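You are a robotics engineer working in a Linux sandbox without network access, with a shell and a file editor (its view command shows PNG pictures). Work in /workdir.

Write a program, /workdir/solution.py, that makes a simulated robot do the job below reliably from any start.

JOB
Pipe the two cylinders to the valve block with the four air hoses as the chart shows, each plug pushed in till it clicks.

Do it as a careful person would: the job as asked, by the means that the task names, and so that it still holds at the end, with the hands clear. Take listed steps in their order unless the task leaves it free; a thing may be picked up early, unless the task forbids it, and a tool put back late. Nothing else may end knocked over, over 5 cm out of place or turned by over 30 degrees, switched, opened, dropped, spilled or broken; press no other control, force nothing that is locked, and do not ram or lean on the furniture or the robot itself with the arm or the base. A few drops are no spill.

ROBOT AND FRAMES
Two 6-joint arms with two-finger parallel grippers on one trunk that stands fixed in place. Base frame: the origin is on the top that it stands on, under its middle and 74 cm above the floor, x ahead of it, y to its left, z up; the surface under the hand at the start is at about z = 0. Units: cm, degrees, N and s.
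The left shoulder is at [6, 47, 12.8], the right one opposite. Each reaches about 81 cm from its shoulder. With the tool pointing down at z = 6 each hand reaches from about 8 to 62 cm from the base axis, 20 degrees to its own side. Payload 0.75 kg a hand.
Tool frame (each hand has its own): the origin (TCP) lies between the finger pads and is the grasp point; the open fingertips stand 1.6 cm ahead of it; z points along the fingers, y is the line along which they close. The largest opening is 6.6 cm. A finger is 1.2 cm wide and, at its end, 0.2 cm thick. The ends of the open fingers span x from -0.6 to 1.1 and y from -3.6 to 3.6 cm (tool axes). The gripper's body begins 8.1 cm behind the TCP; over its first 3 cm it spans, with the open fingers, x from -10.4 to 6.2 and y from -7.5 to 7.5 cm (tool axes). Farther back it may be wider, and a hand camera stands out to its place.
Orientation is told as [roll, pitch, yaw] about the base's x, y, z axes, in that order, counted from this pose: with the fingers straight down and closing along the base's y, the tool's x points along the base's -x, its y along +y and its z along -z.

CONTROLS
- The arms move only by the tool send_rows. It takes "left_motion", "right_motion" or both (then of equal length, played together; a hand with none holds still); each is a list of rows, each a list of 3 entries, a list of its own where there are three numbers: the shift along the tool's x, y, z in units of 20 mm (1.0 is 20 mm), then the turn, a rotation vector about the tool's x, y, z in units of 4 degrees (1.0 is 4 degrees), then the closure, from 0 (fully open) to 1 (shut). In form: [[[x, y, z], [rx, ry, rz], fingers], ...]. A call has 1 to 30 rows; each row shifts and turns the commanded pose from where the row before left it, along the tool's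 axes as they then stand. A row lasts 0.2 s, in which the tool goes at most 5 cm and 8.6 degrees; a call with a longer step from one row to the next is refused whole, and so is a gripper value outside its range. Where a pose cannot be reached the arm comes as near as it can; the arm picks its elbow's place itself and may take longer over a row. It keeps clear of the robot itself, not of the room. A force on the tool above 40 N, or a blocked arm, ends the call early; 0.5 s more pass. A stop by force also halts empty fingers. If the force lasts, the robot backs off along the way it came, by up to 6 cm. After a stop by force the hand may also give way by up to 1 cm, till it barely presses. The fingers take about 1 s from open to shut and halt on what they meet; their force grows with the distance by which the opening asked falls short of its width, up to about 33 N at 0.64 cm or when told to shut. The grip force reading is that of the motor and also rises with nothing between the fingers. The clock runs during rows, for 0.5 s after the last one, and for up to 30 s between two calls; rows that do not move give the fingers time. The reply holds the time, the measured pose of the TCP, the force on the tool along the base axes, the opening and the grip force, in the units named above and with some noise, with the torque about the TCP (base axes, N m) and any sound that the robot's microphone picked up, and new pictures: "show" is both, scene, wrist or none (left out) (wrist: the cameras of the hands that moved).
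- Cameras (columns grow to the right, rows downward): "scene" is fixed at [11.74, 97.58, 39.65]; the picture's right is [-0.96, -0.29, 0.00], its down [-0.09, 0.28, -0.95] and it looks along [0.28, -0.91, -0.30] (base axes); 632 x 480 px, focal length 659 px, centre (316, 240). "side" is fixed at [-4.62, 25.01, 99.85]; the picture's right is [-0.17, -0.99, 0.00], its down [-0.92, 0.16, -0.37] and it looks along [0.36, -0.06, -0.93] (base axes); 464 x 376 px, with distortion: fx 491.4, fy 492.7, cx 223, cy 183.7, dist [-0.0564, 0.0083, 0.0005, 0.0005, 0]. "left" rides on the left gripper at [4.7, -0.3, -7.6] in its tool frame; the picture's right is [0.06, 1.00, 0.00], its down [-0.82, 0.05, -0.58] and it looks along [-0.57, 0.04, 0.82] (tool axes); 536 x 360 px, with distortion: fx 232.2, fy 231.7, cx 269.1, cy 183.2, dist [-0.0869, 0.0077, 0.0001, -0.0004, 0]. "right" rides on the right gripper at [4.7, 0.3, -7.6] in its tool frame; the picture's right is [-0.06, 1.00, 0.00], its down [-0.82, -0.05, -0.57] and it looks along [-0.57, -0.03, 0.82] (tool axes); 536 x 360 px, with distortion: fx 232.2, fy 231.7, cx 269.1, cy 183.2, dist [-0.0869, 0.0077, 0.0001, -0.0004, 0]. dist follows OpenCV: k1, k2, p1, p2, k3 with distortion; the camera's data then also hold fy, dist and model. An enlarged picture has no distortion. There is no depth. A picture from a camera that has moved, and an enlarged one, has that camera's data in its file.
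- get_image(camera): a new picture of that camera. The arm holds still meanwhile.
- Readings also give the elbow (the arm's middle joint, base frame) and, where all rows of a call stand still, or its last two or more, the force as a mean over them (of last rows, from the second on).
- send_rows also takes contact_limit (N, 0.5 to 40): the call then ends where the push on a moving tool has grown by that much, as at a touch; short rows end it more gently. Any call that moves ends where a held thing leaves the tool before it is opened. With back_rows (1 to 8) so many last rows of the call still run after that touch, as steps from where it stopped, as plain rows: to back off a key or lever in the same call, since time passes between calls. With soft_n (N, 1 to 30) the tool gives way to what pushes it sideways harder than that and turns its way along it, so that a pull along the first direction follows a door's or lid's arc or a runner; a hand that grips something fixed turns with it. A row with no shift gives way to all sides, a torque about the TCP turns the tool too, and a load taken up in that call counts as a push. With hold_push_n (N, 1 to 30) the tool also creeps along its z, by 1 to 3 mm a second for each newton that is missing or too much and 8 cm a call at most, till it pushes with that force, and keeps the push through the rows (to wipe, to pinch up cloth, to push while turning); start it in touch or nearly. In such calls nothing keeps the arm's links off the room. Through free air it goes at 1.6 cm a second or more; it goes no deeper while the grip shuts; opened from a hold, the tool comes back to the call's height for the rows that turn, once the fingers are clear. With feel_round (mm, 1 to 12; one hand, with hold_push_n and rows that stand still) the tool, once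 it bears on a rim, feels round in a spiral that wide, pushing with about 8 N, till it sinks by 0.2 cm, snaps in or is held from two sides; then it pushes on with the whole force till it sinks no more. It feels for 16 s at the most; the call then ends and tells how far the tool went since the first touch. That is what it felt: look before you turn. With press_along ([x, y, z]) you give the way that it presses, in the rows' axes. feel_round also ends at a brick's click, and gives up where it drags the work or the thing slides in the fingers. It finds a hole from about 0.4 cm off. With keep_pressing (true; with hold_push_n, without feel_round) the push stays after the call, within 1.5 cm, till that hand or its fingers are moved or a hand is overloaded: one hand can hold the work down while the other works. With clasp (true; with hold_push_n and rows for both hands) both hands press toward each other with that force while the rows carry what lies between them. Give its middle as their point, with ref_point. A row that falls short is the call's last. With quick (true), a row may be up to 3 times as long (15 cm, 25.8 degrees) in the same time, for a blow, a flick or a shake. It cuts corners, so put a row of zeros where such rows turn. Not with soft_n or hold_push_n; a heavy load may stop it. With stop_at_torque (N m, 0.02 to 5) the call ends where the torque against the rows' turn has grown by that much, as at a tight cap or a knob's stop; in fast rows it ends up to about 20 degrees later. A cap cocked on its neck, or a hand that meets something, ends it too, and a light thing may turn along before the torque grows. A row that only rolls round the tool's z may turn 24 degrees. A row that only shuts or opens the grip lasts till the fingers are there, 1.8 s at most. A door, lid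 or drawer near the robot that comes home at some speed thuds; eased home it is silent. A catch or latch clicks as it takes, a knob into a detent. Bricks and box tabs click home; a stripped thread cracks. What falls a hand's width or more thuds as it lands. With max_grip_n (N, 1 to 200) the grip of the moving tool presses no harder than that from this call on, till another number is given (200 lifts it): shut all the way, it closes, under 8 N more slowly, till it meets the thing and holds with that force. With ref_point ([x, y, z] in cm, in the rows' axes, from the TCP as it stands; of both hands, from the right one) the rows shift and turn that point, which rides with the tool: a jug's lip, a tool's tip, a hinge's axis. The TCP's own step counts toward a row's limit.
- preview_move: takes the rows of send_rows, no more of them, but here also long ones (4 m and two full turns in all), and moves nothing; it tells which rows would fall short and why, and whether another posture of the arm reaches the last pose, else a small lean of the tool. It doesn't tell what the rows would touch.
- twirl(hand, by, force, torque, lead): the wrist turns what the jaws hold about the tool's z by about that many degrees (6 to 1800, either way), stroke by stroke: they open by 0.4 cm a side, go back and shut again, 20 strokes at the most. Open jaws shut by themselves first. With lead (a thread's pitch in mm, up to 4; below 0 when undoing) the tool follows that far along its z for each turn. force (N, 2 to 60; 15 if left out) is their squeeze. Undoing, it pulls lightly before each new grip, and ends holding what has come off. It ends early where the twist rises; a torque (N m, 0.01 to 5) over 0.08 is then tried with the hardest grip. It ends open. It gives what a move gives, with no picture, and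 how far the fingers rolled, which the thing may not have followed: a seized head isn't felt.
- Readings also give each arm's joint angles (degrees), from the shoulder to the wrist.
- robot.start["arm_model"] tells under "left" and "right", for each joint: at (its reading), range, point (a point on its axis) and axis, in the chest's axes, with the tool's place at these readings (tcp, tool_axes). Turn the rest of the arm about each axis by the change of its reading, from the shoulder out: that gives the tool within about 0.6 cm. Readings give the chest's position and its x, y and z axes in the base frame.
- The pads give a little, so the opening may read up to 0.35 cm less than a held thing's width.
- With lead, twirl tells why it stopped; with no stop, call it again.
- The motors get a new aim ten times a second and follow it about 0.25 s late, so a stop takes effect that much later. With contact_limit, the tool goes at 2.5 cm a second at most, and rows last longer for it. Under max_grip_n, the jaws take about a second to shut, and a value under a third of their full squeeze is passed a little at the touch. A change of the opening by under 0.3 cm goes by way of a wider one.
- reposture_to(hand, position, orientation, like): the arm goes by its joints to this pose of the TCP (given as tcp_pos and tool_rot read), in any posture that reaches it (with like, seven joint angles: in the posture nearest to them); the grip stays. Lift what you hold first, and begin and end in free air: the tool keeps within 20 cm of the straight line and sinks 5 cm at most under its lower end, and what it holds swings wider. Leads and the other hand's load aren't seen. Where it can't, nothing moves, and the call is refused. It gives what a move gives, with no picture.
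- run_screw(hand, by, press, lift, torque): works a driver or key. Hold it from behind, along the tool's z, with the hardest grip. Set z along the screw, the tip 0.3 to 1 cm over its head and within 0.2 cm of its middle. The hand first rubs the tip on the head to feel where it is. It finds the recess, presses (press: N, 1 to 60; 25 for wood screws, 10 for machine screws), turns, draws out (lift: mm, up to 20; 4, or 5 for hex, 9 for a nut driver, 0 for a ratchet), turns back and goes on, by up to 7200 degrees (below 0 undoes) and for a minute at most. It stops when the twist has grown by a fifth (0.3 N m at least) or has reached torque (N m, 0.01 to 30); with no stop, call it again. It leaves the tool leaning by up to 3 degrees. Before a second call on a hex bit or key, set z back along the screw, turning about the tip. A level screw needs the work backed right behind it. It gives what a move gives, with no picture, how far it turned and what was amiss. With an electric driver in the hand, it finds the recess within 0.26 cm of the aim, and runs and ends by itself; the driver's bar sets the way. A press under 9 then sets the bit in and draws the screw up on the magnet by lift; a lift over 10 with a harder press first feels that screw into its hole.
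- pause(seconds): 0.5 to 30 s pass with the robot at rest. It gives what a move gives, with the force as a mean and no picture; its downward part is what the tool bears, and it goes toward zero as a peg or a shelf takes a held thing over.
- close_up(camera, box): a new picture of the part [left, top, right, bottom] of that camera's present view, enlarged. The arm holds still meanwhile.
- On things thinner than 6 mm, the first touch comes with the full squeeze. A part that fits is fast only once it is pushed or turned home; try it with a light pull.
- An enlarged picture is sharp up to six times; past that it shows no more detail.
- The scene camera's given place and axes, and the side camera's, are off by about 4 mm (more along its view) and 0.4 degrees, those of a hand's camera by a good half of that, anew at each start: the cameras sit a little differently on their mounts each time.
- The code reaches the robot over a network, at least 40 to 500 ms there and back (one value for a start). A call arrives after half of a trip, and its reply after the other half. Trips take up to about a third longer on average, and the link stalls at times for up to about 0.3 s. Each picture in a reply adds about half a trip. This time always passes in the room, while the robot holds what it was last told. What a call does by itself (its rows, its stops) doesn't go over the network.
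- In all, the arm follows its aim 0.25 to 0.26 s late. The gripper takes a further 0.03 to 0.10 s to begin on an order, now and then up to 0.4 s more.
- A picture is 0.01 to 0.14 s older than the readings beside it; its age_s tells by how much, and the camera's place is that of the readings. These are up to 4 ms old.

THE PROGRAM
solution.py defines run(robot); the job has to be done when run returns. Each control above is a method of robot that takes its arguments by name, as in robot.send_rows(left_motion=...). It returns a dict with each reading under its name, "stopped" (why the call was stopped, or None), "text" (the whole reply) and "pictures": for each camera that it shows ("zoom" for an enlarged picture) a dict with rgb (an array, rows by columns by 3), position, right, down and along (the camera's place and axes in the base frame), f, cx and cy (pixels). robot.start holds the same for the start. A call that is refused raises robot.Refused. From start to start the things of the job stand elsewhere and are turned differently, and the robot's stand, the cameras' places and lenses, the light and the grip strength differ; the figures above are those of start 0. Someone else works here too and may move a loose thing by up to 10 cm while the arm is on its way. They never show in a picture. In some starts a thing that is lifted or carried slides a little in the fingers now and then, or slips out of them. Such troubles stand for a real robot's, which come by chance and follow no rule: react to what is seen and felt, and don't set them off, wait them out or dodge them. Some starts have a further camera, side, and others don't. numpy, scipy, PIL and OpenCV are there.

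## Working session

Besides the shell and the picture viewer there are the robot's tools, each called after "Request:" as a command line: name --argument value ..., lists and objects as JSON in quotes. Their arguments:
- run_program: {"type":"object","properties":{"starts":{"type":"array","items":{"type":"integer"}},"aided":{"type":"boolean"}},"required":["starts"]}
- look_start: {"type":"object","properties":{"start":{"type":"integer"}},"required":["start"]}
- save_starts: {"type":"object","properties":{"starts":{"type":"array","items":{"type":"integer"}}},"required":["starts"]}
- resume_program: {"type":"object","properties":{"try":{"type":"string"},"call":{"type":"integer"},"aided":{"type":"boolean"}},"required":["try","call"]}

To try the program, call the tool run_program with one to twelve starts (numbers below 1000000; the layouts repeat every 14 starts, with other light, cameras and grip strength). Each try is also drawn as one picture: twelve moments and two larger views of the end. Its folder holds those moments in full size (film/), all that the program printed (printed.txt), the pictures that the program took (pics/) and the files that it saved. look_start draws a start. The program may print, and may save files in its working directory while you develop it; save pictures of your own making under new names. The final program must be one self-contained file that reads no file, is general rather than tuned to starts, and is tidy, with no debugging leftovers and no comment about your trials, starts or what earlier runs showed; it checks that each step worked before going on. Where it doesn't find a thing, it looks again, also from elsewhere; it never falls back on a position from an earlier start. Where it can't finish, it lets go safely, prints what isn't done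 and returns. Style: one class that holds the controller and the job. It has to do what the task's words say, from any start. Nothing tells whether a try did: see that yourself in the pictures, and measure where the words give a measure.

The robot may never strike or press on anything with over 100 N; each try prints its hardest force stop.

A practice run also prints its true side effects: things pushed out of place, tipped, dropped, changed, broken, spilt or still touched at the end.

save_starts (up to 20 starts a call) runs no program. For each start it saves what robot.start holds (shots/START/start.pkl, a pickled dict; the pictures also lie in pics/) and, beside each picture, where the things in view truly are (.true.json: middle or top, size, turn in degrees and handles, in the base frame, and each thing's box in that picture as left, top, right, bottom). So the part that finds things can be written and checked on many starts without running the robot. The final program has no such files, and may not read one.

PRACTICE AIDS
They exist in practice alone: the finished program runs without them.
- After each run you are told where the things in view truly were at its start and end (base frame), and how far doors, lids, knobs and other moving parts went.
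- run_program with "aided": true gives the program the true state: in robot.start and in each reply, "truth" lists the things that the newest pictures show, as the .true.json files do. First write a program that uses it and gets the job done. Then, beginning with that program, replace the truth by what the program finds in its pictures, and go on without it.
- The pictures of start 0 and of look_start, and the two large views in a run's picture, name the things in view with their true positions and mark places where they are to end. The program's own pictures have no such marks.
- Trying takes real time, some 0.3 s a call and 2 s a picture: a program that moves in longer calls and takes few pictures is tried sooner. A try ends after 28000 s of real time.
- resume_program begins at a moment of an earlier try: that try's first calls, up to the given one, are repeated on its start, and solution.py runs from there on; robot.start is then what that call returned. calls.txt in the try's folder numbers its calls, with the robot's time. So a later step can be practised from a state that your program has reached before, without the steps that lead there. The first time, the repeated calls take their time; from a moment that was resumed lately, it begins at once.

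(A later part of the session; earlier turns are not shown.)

```bash
cd /workdir/dev; cat p1_geo.py p2_see.py
```

```text
from types import SimpleNamespace

import cv2
import numpy as np
from scipy import ndimage
from scipy.optimize import least_squares, linear_sum_assignment
from scipy.spatial.transform import Rotation

UP = np.array([0.0, 0.0, 1.0])
COLOURS = ('black', 'blue', 'red', 'yellow')

# The plate, in its own frame: the origin lies on the table under the middle of the valve row.
PORTS = {'1': (0, 5.4), '2': (0, 1.8), '3': (0, -1.8), '4': (0, -5.4),
         'LID DOWN': (5.6, 16.5), 'LID UP': (-0.8, 16.5),
         'LIFT DOWN': (5.6, -16.5), 'LIFT UP': (-0.8, -16.5)}
PORT_TOP = 4.6
# From right to left, so that the hand, which comes from the left, keeps out of the finished loops.
ORDER = ('LIFT DOWN', 'LIFT UP', '4', '1', '3', '2', 'LID UP', 'LID DOWN')
FITTINGS = np.array(
    [[-5.3, 9.7, -23, 23, 0, 0.8], [-2.8, 6.3, -7.6, 7.6, 0, 3.8], [3, 6.2, -6.6, 6.6, 0, 5],
     [2.4, 3.6, -9.8, 9.8, 1.6, 2.8]]
    + [box for y in (-16.5, 16.5) for box in ([-4, 7.6, y - 1.6, y + 1.6, 0, 3.9],
                                              [7.6, 10.2, y - 0.6, y + 0.6, 1.6, 2.8])]
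    + [[x - 0.9, x + 0.9, y - 0.9, y + 0.9, 0, PORT_TOP] for x, y in PORTS.values()])

# Turned parts as (place along the axis, radius). A plug's axis runs from its middle to its pin.
BARREL = ((1.235, 0.555), (1.15, 0.632), (-1.16, 0.632), (-1.36, 0.485))
PIN = ((2.21, 0.15), (1.98, 0.27), (1.235, 0.27))
FERRULE = ((-1.36, 0.41), (-2.16, 0.29))
COLLAR = ((0, 0.72), (-0.06, 0.828), (-0.3, 0.828))
MOUTH = ((0, 0.395),)
PLUG_RADIUS, PLUG_HALF, PIN_LENGTH = 0.65, 2.2, 1.0

# The chart: its lower edge ahead of the valve row, its size, and each port's dot as (to the left, up the board).
CHART_EDGE, CHART_HALF_WIDTH, CHART_LENGTH, CHART_LEAN = 25.2, 21.0, 30.5, 31
CHART_DOTS = {'1': (4.55, 16.25), '2': (1.55, 16.25), '3': (-1.55, 16.25), '4': (-4.55, 16.25),
              'LID DOWN': (13.8, 21), 'LID UP': (13.8, 15.5), 'LIFT DOWN': (-13.8, 21), 'LIFT UP': (-13.8, 15.5)}

# The arms.
SHOULDERS = {'left': np.array([6.0, 47.0, 12.8]), 'right': np.array([6.0, -47.0, 12.8])}
UPPER_ARM, FOREARM, HAND, ELBOW_OFFSET = 30.585, 30.0, 19.97, 11.227
JOINT_LOW = np.array([-175, -104, 2, -175, -105, -175.0])
JOINT_HIGH = np.array([175, 70, 178, 175, 126, 175.0])
JOINT_PLAY = np.array([0.12, 0.5, 0.3, 0, 0, 0])
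JOINT_SLIGHT = np.array([0.04, 0.15, 0.07, 0, 0, 0])
JOINT_STIFFNESS = np.array([1.0, 3.5, 3.5, 0.95, 2.8, 1.0])  # N m per degree
FLANGE = np.array([[0, 0, 1.0], [0, 1, 0], [-1, 0, 0]])
FINGERS_DOWN = np.diag([-1.0, 1.0, -1.0])
FULL_OPENING = 6.6
GRIP_ANGLE = 60
GRIP_AHEAD = 1.2
FINGERTIPS = np.array([[0.88, -3.3, 1.6], [0.88, 3.3, 1.6]])
FINGER_SECTIONS = ((1.6, -0.6, 0.9, 0, 0.2), (0.4, -0.8, 1.2, 0, 0.8), (-1, -1.1, 1.5, 0.1, 1.4),
                   (-2.5, -1.4, 1.9, 0.3, 2), (-4, -1.8, 2.3, 0.5, 2.4), (-5.5, -2, 2.6, 0.7, 2.6),
                   (-7, -1.5, 1.5, 0.8, 2.6))
HAND_BOXES = (((-2.2, 2.4), (-7.5, 7.5), (-10.8, -8.1), (3, 9, 2)), ((4, 6.2), (-1.2, 1.2), (-9.6, -7.5), (2, 2, 2)),
              ((-10.4, -4), (-2.3, 2.3), (-12.5, -8.6), (4, 3, 2)), ((-2.7, 2.7), (-3, 3), (-21, -13), (2, 2, 3)))

HELD_ALONG = np.array([np.sin(np.radians(GRIP_ANGLE)), 0, np.cos(np.radians(GRIP_ANGLE))])
HELD_CENTRE = UP * GRIP_AHEAD + HELD_ALONG * 0.15
TRAVEL_HEIGHT = 17
RIGHT_REST = np.array([25, -40, 25.0]), FINGERS_DOWN

# Poses to look from: the tool's place on the plate, with its yaw, tilt and roll.
CALIBRATION_POSES = {'left': ((3, 9, 20, 10, -10, 30), (3, -6, 20, 0, 0, 20), (3, 1, 20, 5, -5, -25),
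                              (5, 4, 22, -45, -10, -25), (-5, 9, 23, -30, 30, 20), (-12, 10, 29, -40, 30, 25)),
                     'right': ((1, -15, 27, 0, 5, 10), (9, -16, 27, 0, -10, 45), (1, -12, 25, 5, 10, 40),
                               (3, -11, 21, 15, 0, 45), (2, -14, 25, 50, 5, 30))}
CHART_POSES = ((2, 3, 25, 0, 70), (0, 14, 26, -25, 60), (6, 0, 27, 0, 62), (4, 8, 23, -12, 68))
EDGE_POSES = ((10, -5, 24, -35, 12), (15, 24, 27, 0, 0))
SURVEY_POSES = ((13, 19, 29, 0, 0), (14, 31, 27, 0, 0), (14, 4, 27, 0, 0), (2, 16, 30, 0, -5), (4, -4, 28, 0, -5),
                (20, 28, 26, 20, 10), (-6, 4, 30, 0, -10), (12, -12, 25, -20, 5))


# Geometry

def unit(v):
    return np.asarray(v, float) / np.linalg.norm(v)


def turn(axis, degrees=1.0):
    return Rotation.from_rotvec(np.asarray(axis, float) * np.radians(degrees)).as_matrix()


def spin(axis, degrees):
    """Rotation about base axis 0, 1 or 2."""
    c, s = np.cos(np.radians(degrees)), np.sin(np.radians(degrees))
    i, j = (axis + 1) % 3, (axis + 2) % 3
    m = np.eye(3)
    m[i, i], m[i, j], m[j, i], m[j, j] = c, -s, s, c
    return m


def turn_between(a, b):
    """Rotation vector in degrees, about the axes of a, that turns a into b."""
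    return Rotation.from_matrix(a.T @ b).as_rotvec(degrees=True)


def angle_between(a, b):
    return np.degrees(np.arccos(np.clip(unit(a) @ unit(b), -1, 1)))


def level(degrees):
    return spin(2, degrees)[:, 0]


def heading_of(v):
    return np.degrees(np.arctan2(v[1], v[0]))


def frame_of(along, across):
    across = unit(across - along * (across @ along))
    return np.array([along, across, np.cross(along, across)]).T


def grip_axes(along, across, angle=GRIP_ANGLE):
    """Tool axes that hold a plug pointing along, with the jaws closing across it."""
    return frame_of(along, across) @ spin(1, 90 - angle)


def tool_axes(yaw, tilt, roll=0):
    """Fingers that lean by tilt from straight down toward the heading yaw."""
    return spin(2, yaw) @ spin(1, -tilt) @ spin(0, roll) @ FINGERS_DOWN


def box_corners(box):
    return lattice(box[0:2], box[2:4], box[4:6], (2, 2, 2))


def poses_between(start, end, step):
    twist = turn_between(start[1], end[1])
    count = int(np.ceil(max(1, np.linalg.norm(end[0] - start[0]) / step, np.linalg.norm(twist) / 6)))
    return [(start[0] + (end[0] - start[0]) * t, start[1] @ turn(twist, t)) for t in np.arange(1, count + 1) / count]


def lattice(x, y, z, counts):
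    spans = [np.linspace(*span, n) for span, n in zip((x, y, z), counts)]
    return np.array(np.meshgrid(*spans)).reshape(3, -1).T


def turned(profile):
    """Points on the surface of a turned part."""
    angles = np.linspace(0, 2 * np.pi, 48, endpoint=False)
    return np.vstack([np.c_[np.full(48, s), r * np.cos(angles), r * np.sin(angles)] for s, r in profile])


def finger_points(opening):
    """The corners of the two fingers, in the tool's frame."""
    return np.array([[[x, side * (opening / 2 + y), z] for z, x0, x1, y0, y1 in FINGER_SECTIONS
                      for x in (x0, x1) for y in (y0, y1)] for side in (-1, 1)])
from p1_geo import *


# Pictures. A view holds a white-balanced picture, its lens, and the camera's place and axes.

def camera_pose(picture):
    u, _, v = np.linalg.svd(np.array([picture['right'], picture['down'], picture['along']]).T)
    return np.array(picture['position'], float), u @ v


def bent(view, flat):
    k1, k2 = view.bend[:2]
    square = np.minimum((flat ** 2).sum(-1, keepdims=True), 4)
    return flat * (1 + square * (k1 + square * k2))


def project(view, points):
    local = (points - view.place) @ view.axes
    return bent(view, local[..., :2] / np.maximum(local[..., 2:], 0.1)) * view.focal + view.middle


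def sight(view, pixels):
    """Directions in which the pixels look."""
    flat = seen = (pixels - view.middle) / view.focal
    for _ in range(12):
        flat = flat + seen - bent(view, flat)
    rays = np.concatenate([flat, np.ones_like(flat[..., :1])], -1) @ view.axes.T
    return rays / np.linalg.norm(rays, axis=-1, keepdims=True)


def on_plane(view, pixels, point, normal=UP):
    rays = sight(view, pixels)
    return view.place + rays * ((point - view.place) @ normal / (rays @ normal))[..., None]


def sample(image, pixels):
    """The image's values at a two-dimensional array of pixels."""
    return cv2.remap(image, pixels.astype(np.float32), None, cv2.INTER_LINEAR, borderMode=cv2.BORDER_REPLICATE)


def in_picture(view, pixels, margin=0):
    return ((pixels >= margin) & (pixels <= np.array(view.rgb.shape[1::-1]) - 1 - margin)).all(-1)


def grey_gains(rgb):
    """The factors that take the colour cast out of a picture of mostly grey things."""
    logs = np.log(rgb[::2, ::2].reshape(-1, 3) + 2.0)
    logs = logs[(logs.mean(1) > np.log(55)) & (logs.max(1) < np.log(250))]
    casts = logs - logs.mean(1, keepdims=True)
    cast = np.median(casts, 0)
    for _ in range(3):
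        off = np.linalg.norm(casts - cast, axis=1)
        cast = casts[off <= np.percentile(off, 60)].mean(0)
    return np.exp(-cast).astype(np.float32)


def tint(rgb, colour):
    """How much each pixel has of a colour: as a level that mixes linearly, and as a likeness from 0 to 1."""
    r, g, b = np.moveaxis(rgb, -1, 0)
    if colour == 'black':
        bright = rgb.max(-1)
        grey = np.clip(2 - (bright - rgb.min(-1)) / (0.25 * bright + 8), 0, 1)
        return -bright, np.clip(1.9 - bright / (0.42 * np.percentile(bright, 75) + 5), 0, 1) * grey
    amount, purity, full = {'red': (r - (g + b) / 2, r - np.maximum(g, b) - abs(g - b), 0.3),
                            'yellow': ((r + g) / 2 - b, np.minimum(r, g) - b - abs(r - g) / 2, 0.35),
                            'blue': (b - r, np.minimum(b - r, 2 * (g - r)), 0.4)}[colour]
    return amount, np.clip(purity / (rgb.max(-1) + 8) / full * 1.3 - 0.3, 0, 1)


def outline(view, place_points, part, spacing=3.0):
    """Points on the silhouette of a turned part, in its own frame, with their outward normals in the picture."""
    points = turned(part)
    pixels = project(view, place_points(points))
    hull = cv2.convexHull(pixels.astype(np.float32), returnPoints=False).ravel()
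    hull = np.r_[hull, hull[0]]
    sides = np.diff(pixels[hull], axis=0)
    lengths = np.linalg.norm(sides, axis=1) + 1e-9
    ends = np.r_[0, np.cumsum(lengths)]
    stops = np.linspace(0, ends[-1], int(np.clip(ends[-1] / spacing, 12, 300)), endpoint=False)
    side = np.searchsorted(ends, stops, 'right') - 1
    share = ((stops - ends[side]) / lengths[side])[:, None]
    normals = sides[side, ::-1] * [1, -1] / lengths[side, None]
    return points[hull[side]] * (1 - share) + points[hull[side + 1]] * share, normals, pixels[hull]


def outside(pixels, hulls, margin=2.0):
    return np.array([all(cv2.pointPolygonTest(hull.astype(np.float32), tuple(map(float, pixel)), True) < -margin
                         for hull in hulls) for pixel in pixels], bool)


def find_edges(amount, likeness, pixels, normals, reach, sign):
    """How far along each normal the best edge lies, and its strength. The tinted side is inside for sign 1,
    outside for sign -1; for sign 0 any edge counts."""
    steps = np.arange(-reach - 3, reach + 3.1, 0.5)
    across = pixels[:, None] + normals[:, None] * steps[:, None]
    aside = normals[:, None, ::-1] * [1, -1]
    levels, likes = (sum(sample(image, across + aside * k) for k in (-1, 0, 1)) / 3 for image in (amount, likeness))
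    fall = levels[:, 3:-7] - levels[:, 7:-3]
    change = np.clip((likes[:, :-10] - likes[:, 10:]) * sign, 0, 1) if sign else np.ones_like(fall)
    fall = np.maximum(fall * sign, 0) if sign else abs(fall)
    rows = np.arange(len(pixels))
    peaks = (fall[:, 1:-1] >= fall[:, :-2]) & (fall[:, 1:-1] >= fall[:, 2:])
    best = 1 + (peaks * (np.sqrt(fall) * change)[:, 1:-1] / (1 + (steps[6:-6] / reach) ** 2)).argmax(1)
    before, at, after = (fall[rows, best + k] for k in (-1, 0, 1))
    fine = np.clip((after - before) / (2 * np.maximum(2 * at - before - after, 1e-3)), -1, 1)
    strength = np.minimum(at / 12, 1) * np.minimum(change[rows, best] * 2, 1) * peaks[rows, best - 1]
    return steps[5 + best] + fine / 2, strength


def fit_parts(view, colour, parts, centre, frame, spread, start=np.zeros(5), reaches=(8, 5, 3, 2), hidden=()):
    """Fits turned parts, given as (profile, sign of the edge, weight), to the picture's edges. The five
    unknowns are shifts along the frame's axes and tilts about its last two; spread is how far each may be off."""
    amount, likeness = tint(view.rgb, colour)
    grey = view.rgb.mean(-1)

    def placed(x, points):
        return centre + (x[:3] + points @ turn([0, x[3], x[4]]).T) @ frame.T

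    x = np.array(start, float)
    for reach in reaches:
        found, covers = [], list(hidden)
        for profile, sign, weight in parts:
            points, normals, hull = outline(view, lambda p: placed(x, p), profile)
            pixels = project(view, placed(x, points))
            offsets, strength = find_edges(amount if sign else grey, likeness, pixels, normals, reach, sign)
            shown = in_picture(view, pixels, 4) & outside(pixels, hidden if sign else covers)
            found.append((points, normals, pixels + normals * offsets[:, None], strength * shown * weight))
            covers.append(hull)
        points, normals, edges, weights = (np.concatenate(column) for column in zip(*found))

        def misses(x):
            return ((project(view, placed(x, points)) - edges) * normals).sum(1)

        for _ in range(4):
            miss = misses(x)
            trust = np.sqrt(weights / (1 + (miss / (0.25 * reach)) ** 2)) / 0.9
            pull = 1 / spread / np.sqrt(1 + (x / spread / 2) ** 2)
            slopes = np.array([(misses(x + d) - miss) * 1e3 for d in np.eye(5) / 1e3]).T
            x = x - np.linalg.lstsq(np.vstack([slopes * trust[:, None], np.diag(pull)]),
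                                    np.r_[miss * trust, x * pull], rcond=None)[0]
    agree = (weights * (abs(misses(x)) < 1.2))[:len(found[0][0])]
    return SimpleNamespace(centre=placed(x, np.zeros(3)), along=frame @ turn([0, x[3], x[4]])[:, 0],
                           support=agree.mean(), hulls=covers[len(hidden):], dbg=(edges, weights, misses(x)))


def best_start(view, colour, profile, centre, frame, trials, margin=3.0):
    """Of the trial poses, given as for fit_parts, the one whose silhouette best encloses the colour."""
    likeness = cv2.GaussianBlur(tint(view.rgb, colour)[1], (0, 0), margin / 2)
    points, normals, _ = outline(view, lambda p: centre + p @ frame.T, profile, 2 * margin)
    turns = Rotation.from_rotvec(trials[:, 2:] * [0, 1, 1], degrees=True).as_matrix()
    pixels = project(view, centre + (trials[:, None, :3] + points @ turns.transpose(0, 2, 1)) @ frame.T)
    scores = (sample(likeness, pixels - normals * margin) - sample(likeness, pixels + normals * margin)).mean(1)
    return trials[scores.argmax()]


def trial_poses(*spans):
    return np.array(np.meshgrid(*spans)).reshape(5, -1).T.astype(float)


def fit_held_plug(view, colour, centre, along):
    """The plug between the fingers. The view, the expected pose and the result are in the tool's frame."""
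    frame = frame_of(along, np.eye(3)[1])
    trials = trial_poses(np.arange(-1.6, 1.61, 0.08), np.arange(-0.2, 0.21, 0.1), np.arange(-0.9, 0.91, 0.3), (-20, 0, 20), 0)
    start = best_start(view, colour, BARREL, centre, frame, trials)
    return fit_parts(view, colour, ((BARREL, 1, 1), (FERRULE, 0, 0.5), (PIN, 0, 0.5)), centre, frame,
                     np.array([1, 0.1, 0.5, 5, 2]), start * [1, 1, 1, 0.5, 1])


def fit_port(view, top, doubt, hidden=()):
    """The middle of the port that is expected at top."""
    frame = frame_of(UP, np.cross(UP, top - view.place))
    span = np.linspace(-doubt, doubt, int(doubt * 20) + 1)
    start = best_start(view, 'blue', COLLAR, top, frame, trial_poses(span, span, 0, 0, 0))
    return fit_parts(view, 'blue', ((COLLAR, 1, 1), (MOUTH, -1, 1)), top, frame,
                     np.array([0.1, 0.25, 0.2, 0.3, 0.3]), start, hidden=hidden)


def fit_lying_plug(view, colour, centre, along, doubt, hidden=()):
    """The loose plug that is expected at centre, seen from above."""
    frame = frame_of(along, np.cross(UP, along))
    span = np.linspace(-doubt, doubt, 13)
    start = best_start(view, colour, BARREL, centre, frame, trial_poses(span, span, 0, 0, np.arange(-18, 19, 6)))
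    return fit_parts(view, colour, ((BARREL, 1, 1), (FERRULE, 0, 0.5), (PIN, 0, 0.3)), centre, frame,
                     np.array([1, 1, 0.4, 2, 10]), start, hidden=hidden)


def covered(view, solids, grow=0):
    """A picture that is 1 where one of the convex solids shows."""
    mask = np.zeros(view.rgb.shape[:2], np.uint8)
    for points in solids:
        ahead = points[(points - view.place) @ view.axes[:, 2] > 0.8]
        if len(ahead) > 2:
            pixels = np.clip(project(view, ahead), -5000, 5000).astype(np.int32)
            cv2.fillConvexPoly(mask, cv2.convexHull(pixels), 1)
    return cv2.dilate(mask, np.ones((2 * grow + 1,) * 2, np.uint8)).astype(np.float32)


def find_lying_plugs(view, colour, hidden, doubtful, cell=0.16):
    """Plugs of a colour on the table as (score, centre, along): a barrel with a hose at one end only.
    The picture is masked where hidden, and counts less where doubtful."""
    corner = np.r_[view.place[:2] - 36, PLUG_RADIUS]
    steps = np.arange(0, 72, cell)
    table = corner + np.stack([*np.meshgrid(steps, steps), np.zeros((len(steps),) * 2)], -1)
    pixels = project(view, table)
    slant = (table - view.place) @ view.axes
    shown = in_picture(view, pixels) & (slant[..., 2] > 0.55 * np.linalg.norm(slant, axis=-1))
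    shown &= sample(hidden, pixels) < 0.5
    if not shown.any():
        return []
    flat = sample(view.rgb, pixels)
    amount, likeness = tint(flat, colour)
    if colour == 'black':
        filled = np.where(shown, -amount, np.median(-amount[shown])).clip(0, 255).astype(np.uint8)
        amount, least, cut = 1 + amount / (cv2.medianBlur(filled, 45) + 1.0), 0.55, 0.6
        amount = ndimage.grey_closing(amount, 3)
        likeness = 1 - np.max([tint(flat, other)[1] for other in COLOURS[1:]], 0)
    else:
        likeness, least, cut = ndimage.maximum_filter(likeness, 3), 15, 0.45
    strongest = ndimage.maximum_filter(cv2.GaussianBlur(amount * likeness * shown, (0, 0), 1.5), 13)
    likeness = (np.clip((amount / np.maximum(strongest, least) - cut) / 0.25, 0, 1) * likeness * shown).astype(np.float32)
    global DBG; DBG = flat, likeness, corner
    blobs = cv2.GaussianBlur(likeness, (0, 0), 0.45 / cell)
    peaks = np.argwhere((blobs == ndimage.maximum_filter(blobs, 9)) & (blobs > 0.45))[:, ::-1]
    peaks = peaks[np.argsort(-blobs[peaks[:, 1], peaks[:, 0]])[:60]]
    shifts = (np.arange(-4, 5) + 1j * np.arange(-4, 5)[:, None]).ravel()
    headings = np.exp(1j * np.radians(np.arange(0, 360, 8)))
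    found = []
    for peak in peaks:
        middles, ways = (a.reshape(-1, 1) for a in np.meshgrid(peak[0] + 1j * peak[1] + shifts, headings))

        def seen(along, across):
            spots = middles + ways * (np.array(along)[:, None] + 1j * np.array(across)).ravel() / cell
            return sample(likeness, np.stack([spots.real, spots.imag], -1)).reshape(-1, len(along), len(across))

        def line(sign):
            return seen(sign * np.array([2.5, 3.0, 3.5, 4.0]), np.arange(-0.6, 0.61, 0.2)).max(2).mean(1)

        body = seen((-1.1, -0.7, -0.3, 0.2, 0.6, 1), (-0.42, 0, 0.42))
        barrel = np.min([part.mean((1, 2)) for part in (body[:, :3], body[:, 3:], body[..., ::2])], 0)
        beside = seen((-0.9, -0.3, 0.3, 0.9), (-1, 1)).mean((1, 2)) + seen((-1.8, 1.65), (-0.55, 0.55)).mean((1, 2))
        scores = barrel - 0.6 * beside + 0.25 * (line(-1) - line(1)) - 0.2 * seen((-1.8, -1.6), (-0.15, 0, 0.15)).min((1, 2))
        best = scores.argmax()
        middle, way = middles[best, 0] * cell, ways[best, 0]
        centre = corner + [middle.real, middle.imag, 0]
        score = scores[best] - 0.25 * sample(doubtful, project(view, centre[None, None]))[0, 0]
        found.append((score, centre, np.array([way.real, way.imag, 0])))
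    found.sort(key=lambda plug: -plug[0])
    return [plug for k, plug in enumerate(found)
            if plug[0] > 0.5 and all(np.linalg.norm(plug[1] - better[1]) > 1.2 for better in found[:k])]


def find_fingertips(brightest, expected):
    """The outer corners of the two open fingers, in a picture that holds each pixel's brightest value."""
    corners = []
    for (u, v), inward in zip(expected, (1, -1)):
        offsets = np.stack(np.meshgrid(np.arange(-22, 22, 0.25), np.arange(-22, 22, 0.25)), -1)
        patch = sample(brightest, offsets + [u, v])
        dark = patch < (np.percentile(patch, 8) + np.percentile(patch, 60)) / 2
        labels = ndimage.label(ndimage.binary_opening(dark, iterations=2))[0]
        finger = offsets[labels == np.bincount(labels[labels > 0]).argmax()]
        corners.append(finger[(finger @ [0.54 * inward, -0.84]).argmax()] + [u, v])
    return np.array(corners)


def find_rings(view):
    """Pixels of the holes in all blue rings."""
    r, b = view.rgb[..., 0], view.rgb[..., 2]
    blue = cv2.GaussianBlur((b - r) / (b + r + 30), (0, 0), 0.6)
    holes = []
    for threshold in (0.2, 0.27, 0.14):
        labels = ndimage.label(blue > threshold)[0]
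        for number, box in enumerate(ndimage.find_objects(labels), 1):
            ring = labels[box] == number
            disc = ndimage.binary_fill_holes(ring)
            if not 35 < disc.sum() < 3000 or not 0 < (disc & ~ring).sum() < 0.35 * disc.sum():
                continue
            pixels = np.argwhere(disc)
            short, long = 2 * np.sqrt(np.linalg.eigvalsh(np.cov(pixels.T)))
            depth = np.maximum(0.9 * np.median(blue[box][ring]) - blue[box], 1e-6)
            hole = np.array(ndimage.center_of_mass(depth * (ndimage.binary_dilation(disc & ~ring) & disc)))
            round_enough = short > 0.4 * long and disc.sum() > 0.9 * np.pi * short * long
            centred = np.linalg.norm(hole - pixels.mean(0)) < 0.45 * long
            hole = hole[::-1] + [box[1].start, box[0].start]
            if round_enough and centred and all(np.linalg.norm(hole - other) > 3 for other in holes):
                holes.append(hole)
    return np.array(holes).reshape(-1, 2)


def match_pattern(seen, model, most_turn, most_shift, tolerance):
    """Pairs (model index, seen index) for the similarity that lays most model points on seen ones."""
    seen, model = seen[:, 0] + 1j * seen[:, 1], model[:, 0] + 1j * model[:, 1]
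    best, pairs = 0, []
    for a, b in zip(*np.triu_indices(len(model), 1)):
        for i, j in zip(*np.nonzero(~np.eye(len(seen), dtype=bool))):
            scale = (seen[j] - seen[i]) / (model[b] - model[a])
            shift = abs(seen[i] - model[a])
            if abs(np.log(abs(scale) + 1e-9)) > 0.25 or abs(np.angle(scale, deg=True)) > most_turn or shift > most_shift:
                continue
            gaps = abs((seen[i] + (model - model[a]) * scale)[:, None] - seen)
            allowed = tolerance + 0.08 * np.minimum(abs(model - model[a]), abs(model - model[b]))
            score = np.maximum(1 - (gaps.min(1) / allowed) ** 2, 0).sum() - 0.3 * shift / most_shift
            if score > best:
                best = score
                pairs = [(k, n) for k, n in enumerate(gaps.argmin(1))
                         if gaps[k, n] < allowed[k] and gaps[:, n].argmin() == k]
    return pairs
```

```bash
cd /workdir/dev; cat p3_arm.py; cat devlog.py
```

```text
from p2_see import *


class Arm:
    """Drives the left arm and does the job. Poses are true ones: the readings corrected by the calibration."""

    def __init__(self, robot, side='left'):
        self.robot, self.side, self.shoulder = robot, side, SHOULDERS[side]
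        self.now = robot.start
        self.closure = 0.0
        self.lag = np.zeros(6)
        self.body = np.vstack([lattice(*box) for box in HAND_BOXES])
        picture = robot.start['pictures'][self.side]
        self.gains = grey_gains(picture['rgb'])
        place, axes = self.reading()
        camera_place, camera_axes = camera_pose(picture)
        self.told_mount = axes.T @ (camera_place - place), axes.T @ camera_axes
        self.sightings = []
        self.fingertips = None
        self.adopt(np.r_[np.zeros(11), 23, 15, 0])
        self.chart = np.array([CHART_EDGE, 0, 0])
        self.wanted, self.seated = {}, {}
        self.held = None
        self.clicks = self.pops = 0

    def note(self, *words):
        pass

    # Kinematics

    def forward(self, q):
        base = spin(2, -q[0])
        elbow = self.shoulder + (base @ spin(1, q[1] + ELBOW_OFFSET))[:, 2] * UPPER_ARM
        fore = base @ spin(1, q[1] + q[2] - 90)
        axes = fore @ spin(0, -q[3]) @ spin(1, q[4]) @ spin(0, -q[5]) @ FLANGE
        return elbow + fore[:, 0] * FOREARM + axes[:, 2] * HAND, axes

    def inverse(self, place, axes):
        """Joint angles for a pose, with the wrist bent forward."""
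        wrist = place - axes[:, 2] * HAND - self.shoulder
        far = np.clip(np.linalg.norm(wrist), 1, UPPER_ARM + FOREARM - 1e-3)
        swing = heading_of(wrist)
        rise = 90 - angle_between(wrist, UP)
        upper = np.degrees(np.arccos((UPPER_ARM ** 2 + far ** 2 - FOREARM ** 2) / (2 * UPPER_ARM * far)))
        lower = np.degrees(np.arccos((FOREARM ** 2 + far ** 2 - UPPER_ARM ** 2) / (2 * FOREARM * far)))
        lift = 90 - rise - upper - ELBOW_OFFSET
        m = (spin(2, swing) @ spin(1, lower - rise)).T @ axes @ FLANGE.T
        return np.array([-swing, lift, lower - rise + 90 - lift, -np.degrees(np.arctan2(m[1, 0], -m[2, 0])),
                         np.degrees(np.arccos(np.clip(m[0, 0], -1, 1))), -np.degrees(np.arctan2(m[0, 1], m[0, 2]))])

    def carry_wrist(self, q, place, point=np.zeros(3)):
        """The first three joints that bring a point of the tool to place while the wrist's joints stay as in q."""
        def where(angles):
            tcp, axes = self.forward(angles)
            return tcp + axes @ point

        q = q.copy()
        for _ in range(12):
            here = where(q)
            miss = place - here
            if miss @ miss < 1e-5:
                break
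            slope = np.array([(where(q + d) - here) * 10 for d in np.eye(6)[:3] / 10]).T
            q[:3] += np.clip(np.linalg.solve(slope.T @ slope + 1e-4 * np.eye(3), slope.T @ miss), -10, 10)
        return q

    # Moving

    def call(self, name, **arguments):
        reply = getattr(self.robot, name)(**arguments)
        if self.side + '_tcp_pos' in reply:
            self.now = reply
        for line in reply['text'].splitlines():
            if line.startswith('heard'):
                self.clicks += 'snap' in line
                self.pops += 'pop' in line
        return reply

    def reading(self):
        axes = Rotation.from_euler('xyz', self.now[self.side + '_tool_rot'], degrees=True).as_matrix()
        return np.array(self.now[self.side + '_tcp_pos']), axes @ FINGERS_DOWN

    def joints(self):
        return self.inverse(*self.reading()) + self.offsets

    def pose(self):
        return self.forward(self.joints())

    def force(self):
        return np.array(self.now[self.side + '_ft_force'])

    def opening(self):
        return self.now[self.side + '_gripper_width']

    def posture(self, place, axes):
        """The joint angles for a pose, or None where it is not within easy reach."""
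        q = self.inverse(place, axes)
        read = q - self.offsets
        wrist = place - axes[:, 2] * HAND - self.shoulder
        easy = ((read > JOINT_LOW + 4).all() and (read < JOINT_HIGH - 3).all() and read[2] > 24 and read[4] > 18
                and np.hypot(*wrist[:2]) > 12)
        return q if easy else None

    def send(self, poses, **options):
        place, axes = self.reading()
        rows = []
        for next_place, next_axes in poses:
            rows.append([(axes.T @ (next_place - place) / 2).tolist(),
                         (turn_between(axes, next_axes) / 4).tolist(), self.closure])
            place, axes = next_place, next_axes
        for first in range(0, len(rows), 30):
            reply = self.call('send_rows', **{self.side + '_motion': rows[first:first + 30]}, **options)
            if reply['stopped']:
                self.lag = np.zeros(6)
                raise RuntimeError(reply['stopped'])
        return reply

    def follow(self, postures, **options):
        """Runs through postures. A joint that turns back is first led across the play of its friction.
        The lag is how far each joint's command lies ahead of the joint."""
        last = self.joints()
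        play = before = np.clip(self.lag, -JOINT_PLAY, JOINT_PLAY)
        aims = []
        for q in postures:
            play = np.where(abs(q - last) > 0.03, np.sign(q - last) * JOINT_PLAY, play)
            aims.append(self.forward(q - self.offsets + play - before))
            last = q
        reply = self.send(aims, **options)
        self.lag = self.lag + play - before + last - self.joints() if len(aims) == 1 else play
        return reply

    def lead(self, lag):
        """Sets how far each joint's command lies ahead of the joint."""
        q = self.joints()
        self.send([self.forward(q - self.offsets + lag - self.lag)])
        self.lag = q + lag - self.joints()

    def relax(self):
        self.lead(np.zeros(6))

    def line(self, place, axes=None, step=3.0, **options):
        start = self.pose()
        poses = poses_between(start, (place, start[1] if axes is None else axes), step)
        return self.follow([self.inverse(*pose) for pose in poses], **options)

    def shift(self, by, **options):
        return self.line(self.pose()[0] + by, **options)

    def grip(self, opening):
        self.closure = 1 - opening / FULL_OPENING
        return self.follow([self.joints()])

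    def where(self, point):
        place, axes = self.pose()
        return place + axes @ point

    def nudge(self, point, by):
        """A small move of a point of the tool. The wrist, whose joints stick and slip, is left as it is."""
        q = self.joints()
        change = self.carry_wrist(q, self.where(point) + by, point) - q
        return self.follow([q + change * (abs(change) > JOINT_SLIGHT)])

    def dip(self, point):
        """How a point of the tool moves, and the shoulder turns, for 1 cm that the shoulder alone lowers it."""
        change = np.eye(6)[1] / 10
        place, axes = self.forward(self.joints() + change)
        way = place + axes @ point - self.where(point)
        return way / -way[2], change / -way[2]

    def creep(self, point, target, height, within=0.06, tries=6):
        """Brings a point of the tool to a height from which the shoulder alone lowers it on to the target."""
        for _ in range(tries):
            way = self.dip(point)[0]
            miss = target - way * height - self.where(point)
            if np.linalg.norm(miss + way * miss[2]) < within and abs(miss[2]) < 0.1 + within:
                break
            self.nudge(point, miss * min(1, 1.5 / np.linalg.norm(miss)))

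    def leg(self, start, end, arches):
        """Postures between two others: the wrist's joints turn evenly, the TCP runs straight or in an arch."""
        first, last = self.forward(start)[0], self.forward(end)[0]
        best = None
        for arch in arches:
            postures = [self.carry_wrist(start + (end - start) * t,
                                    first + (last - first) * t + UP * arch * min(1, 4 * t, 4 - 4 * t))
                        for t in np.linspace(0, 1, 21)[1:]]
            free = min(min(self.room(*self.forward(q), 3)) for q in postures[1:-2])
            if not ((postures - self.offsets > JOINT_LOW) & (postures - self.offsets < JOINT_HIGH)).all():
                free -= 10
            if best is None or free > best[0] + 0.3:
                best = free, postures
            if free > 2:
                break
        if best[0] < 2: self.note('leg', round(best[0], 1), end.round())
        return best[1]

    def travel(self, *goals, arches=(0, 4, 8, 14), step=3.0):
        path = [self.joints()]
        for goal in goals:
            end = self.posture(*goal)
            if end is None:
                raise RuntimeError('a pose on the way is out of reach')
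            path += self.leg(path[-1], end, arches)
        postures, last = [], self.forward(path[0])
        for a, b in zip(path, path[1:]):
            for t in np.arange(1, 13) / 12:
                q = a + (b - a) * t
                pose = self.forward(q)
                if np.linalg.norm(pose[0] - last[0]) > step or np.linalg.norm(turn_between(last[1], pose[1])) > 6:
                    postures.append(q)
                    last = pose
        return self.follow(postures + [path[-1]])

    # Room to move

    def on_plate(self, x, y, z=0.0):
        return self.origin + self.plate_axes @ [x, y, z]

    def over_plate(self, x, y, z, yaw, tilt, roll=0):
        return self.on_plate(x, y, z), self.plate_axes @ tool_axes(yaw, tilt, roll)

    def reachable(self, spots):
        return (self.over_plate(*spot) for spot in spots if self.posture(*self.over_plate(*spot)) is not None)

    def port(self, name):
        return self.on_plate(*PORTS[name], PORT_TOP)

    def board(self):
        """The middle of the chart's lower edge, and its axes: backward, to the left and up the board."""
        return self.on_plate(*self.chart[:2]), self.plate_axes @ spin(2, self.chart[2]) @ spin(1, CHART_LEAN)

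    def clearance(self, points):
        """Distance of each point from the fittings, the chart and the robot's own post and base."""
        local = (points - self.origin) @ self.plate_axes
        boxes = np.vstack([FITTINGS] + [[x - 0.7, x + 0.7, y - 0.7, y + 0.7, PORT_TOP, 9]
                                        for x, y in (PORTS[name] for name in self.seated)])
        out = np.maximum(boxes[:, 0::2] - local[:, None], local[:, None] - boxes[:, 1::2])
        fittings = (np.linalg.norm(np.maximum(out, 0), axis=2) + np.minimum(out.max(2), 0)).min(1)
        place, axes = self.board()
        board = (points - place) @ axes
        chart = np.maximum.reduce([-board[:, 0], abs(board[:, 1]) - CHART_HALF_WIDTH, board[:, 2] - CHART_LENGTH])
        post = np.hypot(points[:, 0], points[:, 1]) - 6
        base = np.hypot(*(points - self.shoulder)[:, :2].T) - np.where(points[:, 2] < 10, 11, 7)
        return np.minimum.reduce([fittings, chart, post, base])

    def room(self, place, axes, opening):
        body = place + self.body @ axes.T
        fingers = place + finger_points(opening).reshape(-1, 3) @ axes.T
        return min(self.clearance(body).min(), body[:, 2].min()), self.clearance(fingers).min()

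    # Looking and calibrating

    def look(self, at=None, times=1.0):
        """A view of the hand's camera, enlarged round a place where one is given."""
        if at is None:
            picture = self.call('get_image', camera=self.side)['pictures'][self.side]
        else:
            whole = self.placed(self.view_of(self.robot.start['pictures'][self.side]), self.joints() - self.offsets)
            size = np.array(whole.rgb.shape[1::-1])
            half = size / times / 2
            middle = np.clip(project(whole, at), half, size - half)
            box = [int(edge) for edge in (*(middle - half), *(middle + half))]
            picture = self.call('close_up', camera=self.side, box=box)['pictures']['zoom']
        return self.view_of(picture)

    def view_of(self, picture):
        place, axes = camera_pose(picture)
        axes = axes @ self.told_mount[1].T
        view = SimpleNamespace(rgb=picture['rgb'] * self.gains, bend=picture.get('dist', (0, 0)),
                               focal=np.array([picture['f'], picture.get('fy', picture['f'])]),
                               middle=np.array([picture['cx'], picture['cy']]))
        return self.placed(view, self.inverse(place - axes @ self.told_mount[0], axes))

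    def placed(self, view, read):
        place, axes = self.forward(read + self.offsets)
        return SimpleNamespace(**{**vars(view), 'read': read, 'tool': (place, axes),
                                  'place': place + axes @ self.mount[0], 'axes': axes @ self.mount[1]})

    def in_hand(self, view):
        return SimpleNamespace(**{**vars(view), 'place': self.mount[0], 'axes': self.mount[1]})

    def adopt(self, x):
        """Takes a calibration: five joint offsets, the camera's shift and turn, the plate's place and yaw."""
        self.calibration = x
        self.offsets = np.r_[0, x[:5]]
        self.mount = self.told_mount[0] + x[5:8], turn(x[8:11]) @ self.told_mount[1]
        self.origin, self.plate_axes = np.r_[x[11:13], 0], spin(2, x[13])

    def calibrate(self):
        """Fits the calibration to all sightings and returns their typical miss in pixels."""
        spread = np.r_[0.7, 0.7, 4, 4, 4, [0.25] * 3, [0.3] * 3, 1e3, 1e3, 1e3]

        def misses(x):
            self.adopt(x)
            parts = [project(self.placed(view, view.read), np.array([self.port(name) for name in names])) - pixels
                     for view, names, pixels in self.sightings]
            if self.fingertips is not None:
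                parts.append((project(self.in_hand(self.sightings[0][0]), FINGERTIPS) - self.fingertips) / 2)
            return np.concatenate(parts).ravel()

        fit = least_squares(lambda x: np.r_[misses(x) / 0.4, x / spread], self.calibration, loss='soft_l1', f_scale=2)
        return np.percentile(abs(misses(fit.x)), 75)

    def sight_ports(self, view):
        """Names the rings in a view and calibrates with them."""
        first = not self.sightings
        pixels = find_rings(view)
        seen = on_plane(view, pixels, UP * PORT_TOP)
        pairs = match_pattern(seen, np.array([self.port(name) for name in PORTS]), *((60, 30) if first else (15, 6)), 0.5)
        if len(pairs) < (6 if first else 5):
            return False
        self.sightings.append((view, [list(PORTS)[k] for k, _ in pairs], pixels[[n for _, n in pairs]]))
        miss = self.calibrate()
        self.note('ports', len(pairs), round(miss, 2), self.calibration)
        return True

    def find_plate(self, poses):
        """Looks for the ports from these poses, then calibrates the arm on them from further ones."""
        self.closure = 0.0
        for pose in poses:
            self.travel(pose)
            view = self.look()
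            gains = grey_gains(view.rgb)
            self.gains, view.rgb = self.gains * gains, view.rgb * gains
            if self.sight_ports(view):
                break
        else:
            raise RuntimeError('the plate was not found')
        brightest = view.rgb.max(-1)
        for pose in self.reachable(CALIBRATION_POSES[self.side]):
            self.travel(pose, step=3.5)
            view = self.look()
            self.sight_ports(view)
            brightest = np.maximum(brightest, view.rgb.max(-1))
        self.fingertips = find_fingertips(brightest, project(self.in_hand(view), FINGERTIPS))
        miss = self.calibrate()
        self.note('calibrated', len(self.sightings), round(miss, 2), self.calibration)
        if len(self.sightings) < 4 or miss > 1.5:
            raise RuntimeError(f'the {self.side} arm could not be calibrated on the ports')
import sys,pickle,inspect,os
from p4_job import *
np.set_printoptions(precision=2,suppress=True,linewidth=170,legacy='1.25')
SKIP={'call','send','follow','line','shift','grip','nudge','travel','look','<lambda>','<genexpr>','<listcomp>'}
def overlay(v,fits,txt):
    im=np.clip((np.maximum(v.rgb,0)/255)**.7*255,0,255).astype(np.uint8).copy()
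    for f in fits:
        for h in f.hulls: cv2.polylines(im,[(h*16).astype(np.int32)],True,(0,255,0),1,cv2.LINE_AA,4)
    cv2.putText(im,txt,(3,15),0,.5,(255,0,255),2);return im
class Logged:
    MAXT=3
    log=[];fits=[]
    def note(s,*w,view=None,fits=()):
        print('    >',*w)
        if w[0]=='TROUBLE':
            s.troubles=getattr(s,'troubles',0)+1
            if s.troubles>=s.MAXT: raise KeyboardInterrupt
        if view is not None: s.fits.append((len(s.log),w[0],cv2.imencode('.jpg',overlay(view,fits,f'{len(s.log)} {w[0]}')[...,::-1])[1]))
    def call(s,name,**k):
        st=[];f=sys._getframe(1)
        while f:
            if f.f_code.co_name not in SKIP and '/dev/' in f.f_code.co_filename: st.append(f.f_code.co_name)
            f=f.f_back
        o=super().call(name,**k);o=dict(o);o['tag']='<'.join(st[:2]);o['call']=name;o['args']=k;o['cal']=s.calibration;o['seated']=dict(s.seated);o['chart']=s.chart;o['side']=s.side;s.log.append(o)
        ex=[l[:70] for l in o['text'].split('\n') if l.startswith(('heard','the left tool went'))]
        if 'left_tcp_pos' in o and name!='get_image':
            p,R=s.pose();print(len(s.log),o['tag'],o['time'],((p-s.origin)@s.plate_axes),'F',o[s.side+'_ft_force'],'w',o[s.side+'_gripper_width'],'R'*(s.side=='right'),(o['stopped'] or '')[:90],ex or '')
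        else:
            T=o.get('truth') or [];P=s.where(HELD_CENTRE);tr=[t for t in T if t['name'].endswith('plug') and 'hose' in t['name']]
            ch=[(t['centre'],t['yaw']) for t in T if t['name']=='air line chart' and (abs(t['yaw']+90)>.5 or abs(t['centre'][1]-15)>.3)]
            row=min((18.3,23.3,28.3),key=lambda r:abs(r-s.origin[0]));P=(P-s.origin)@s.plate_axes
            tr=sorted(((t['name'].split()[0],(np.array(t['centre'])-[row,15,0]).round(1),t['tilt']) for t in tr),key=lambda t:np.linalg.norm(t[1]-P))[:1]
            print(len(s.log),'PIC',o['tag'],*tr,ch or '',ex or '')
        return o
    def go(s):
        s.log.clear();s.fits.clear()
        try: s.run()
        except KeyboardInterrupt: print('ABORT')
        finally: pickle.dump(s.log,open('log.pkl','wb'));pickle.dump(s.fits,open('fits.pkl','wb'))
class X(Logged,Job): pass
```

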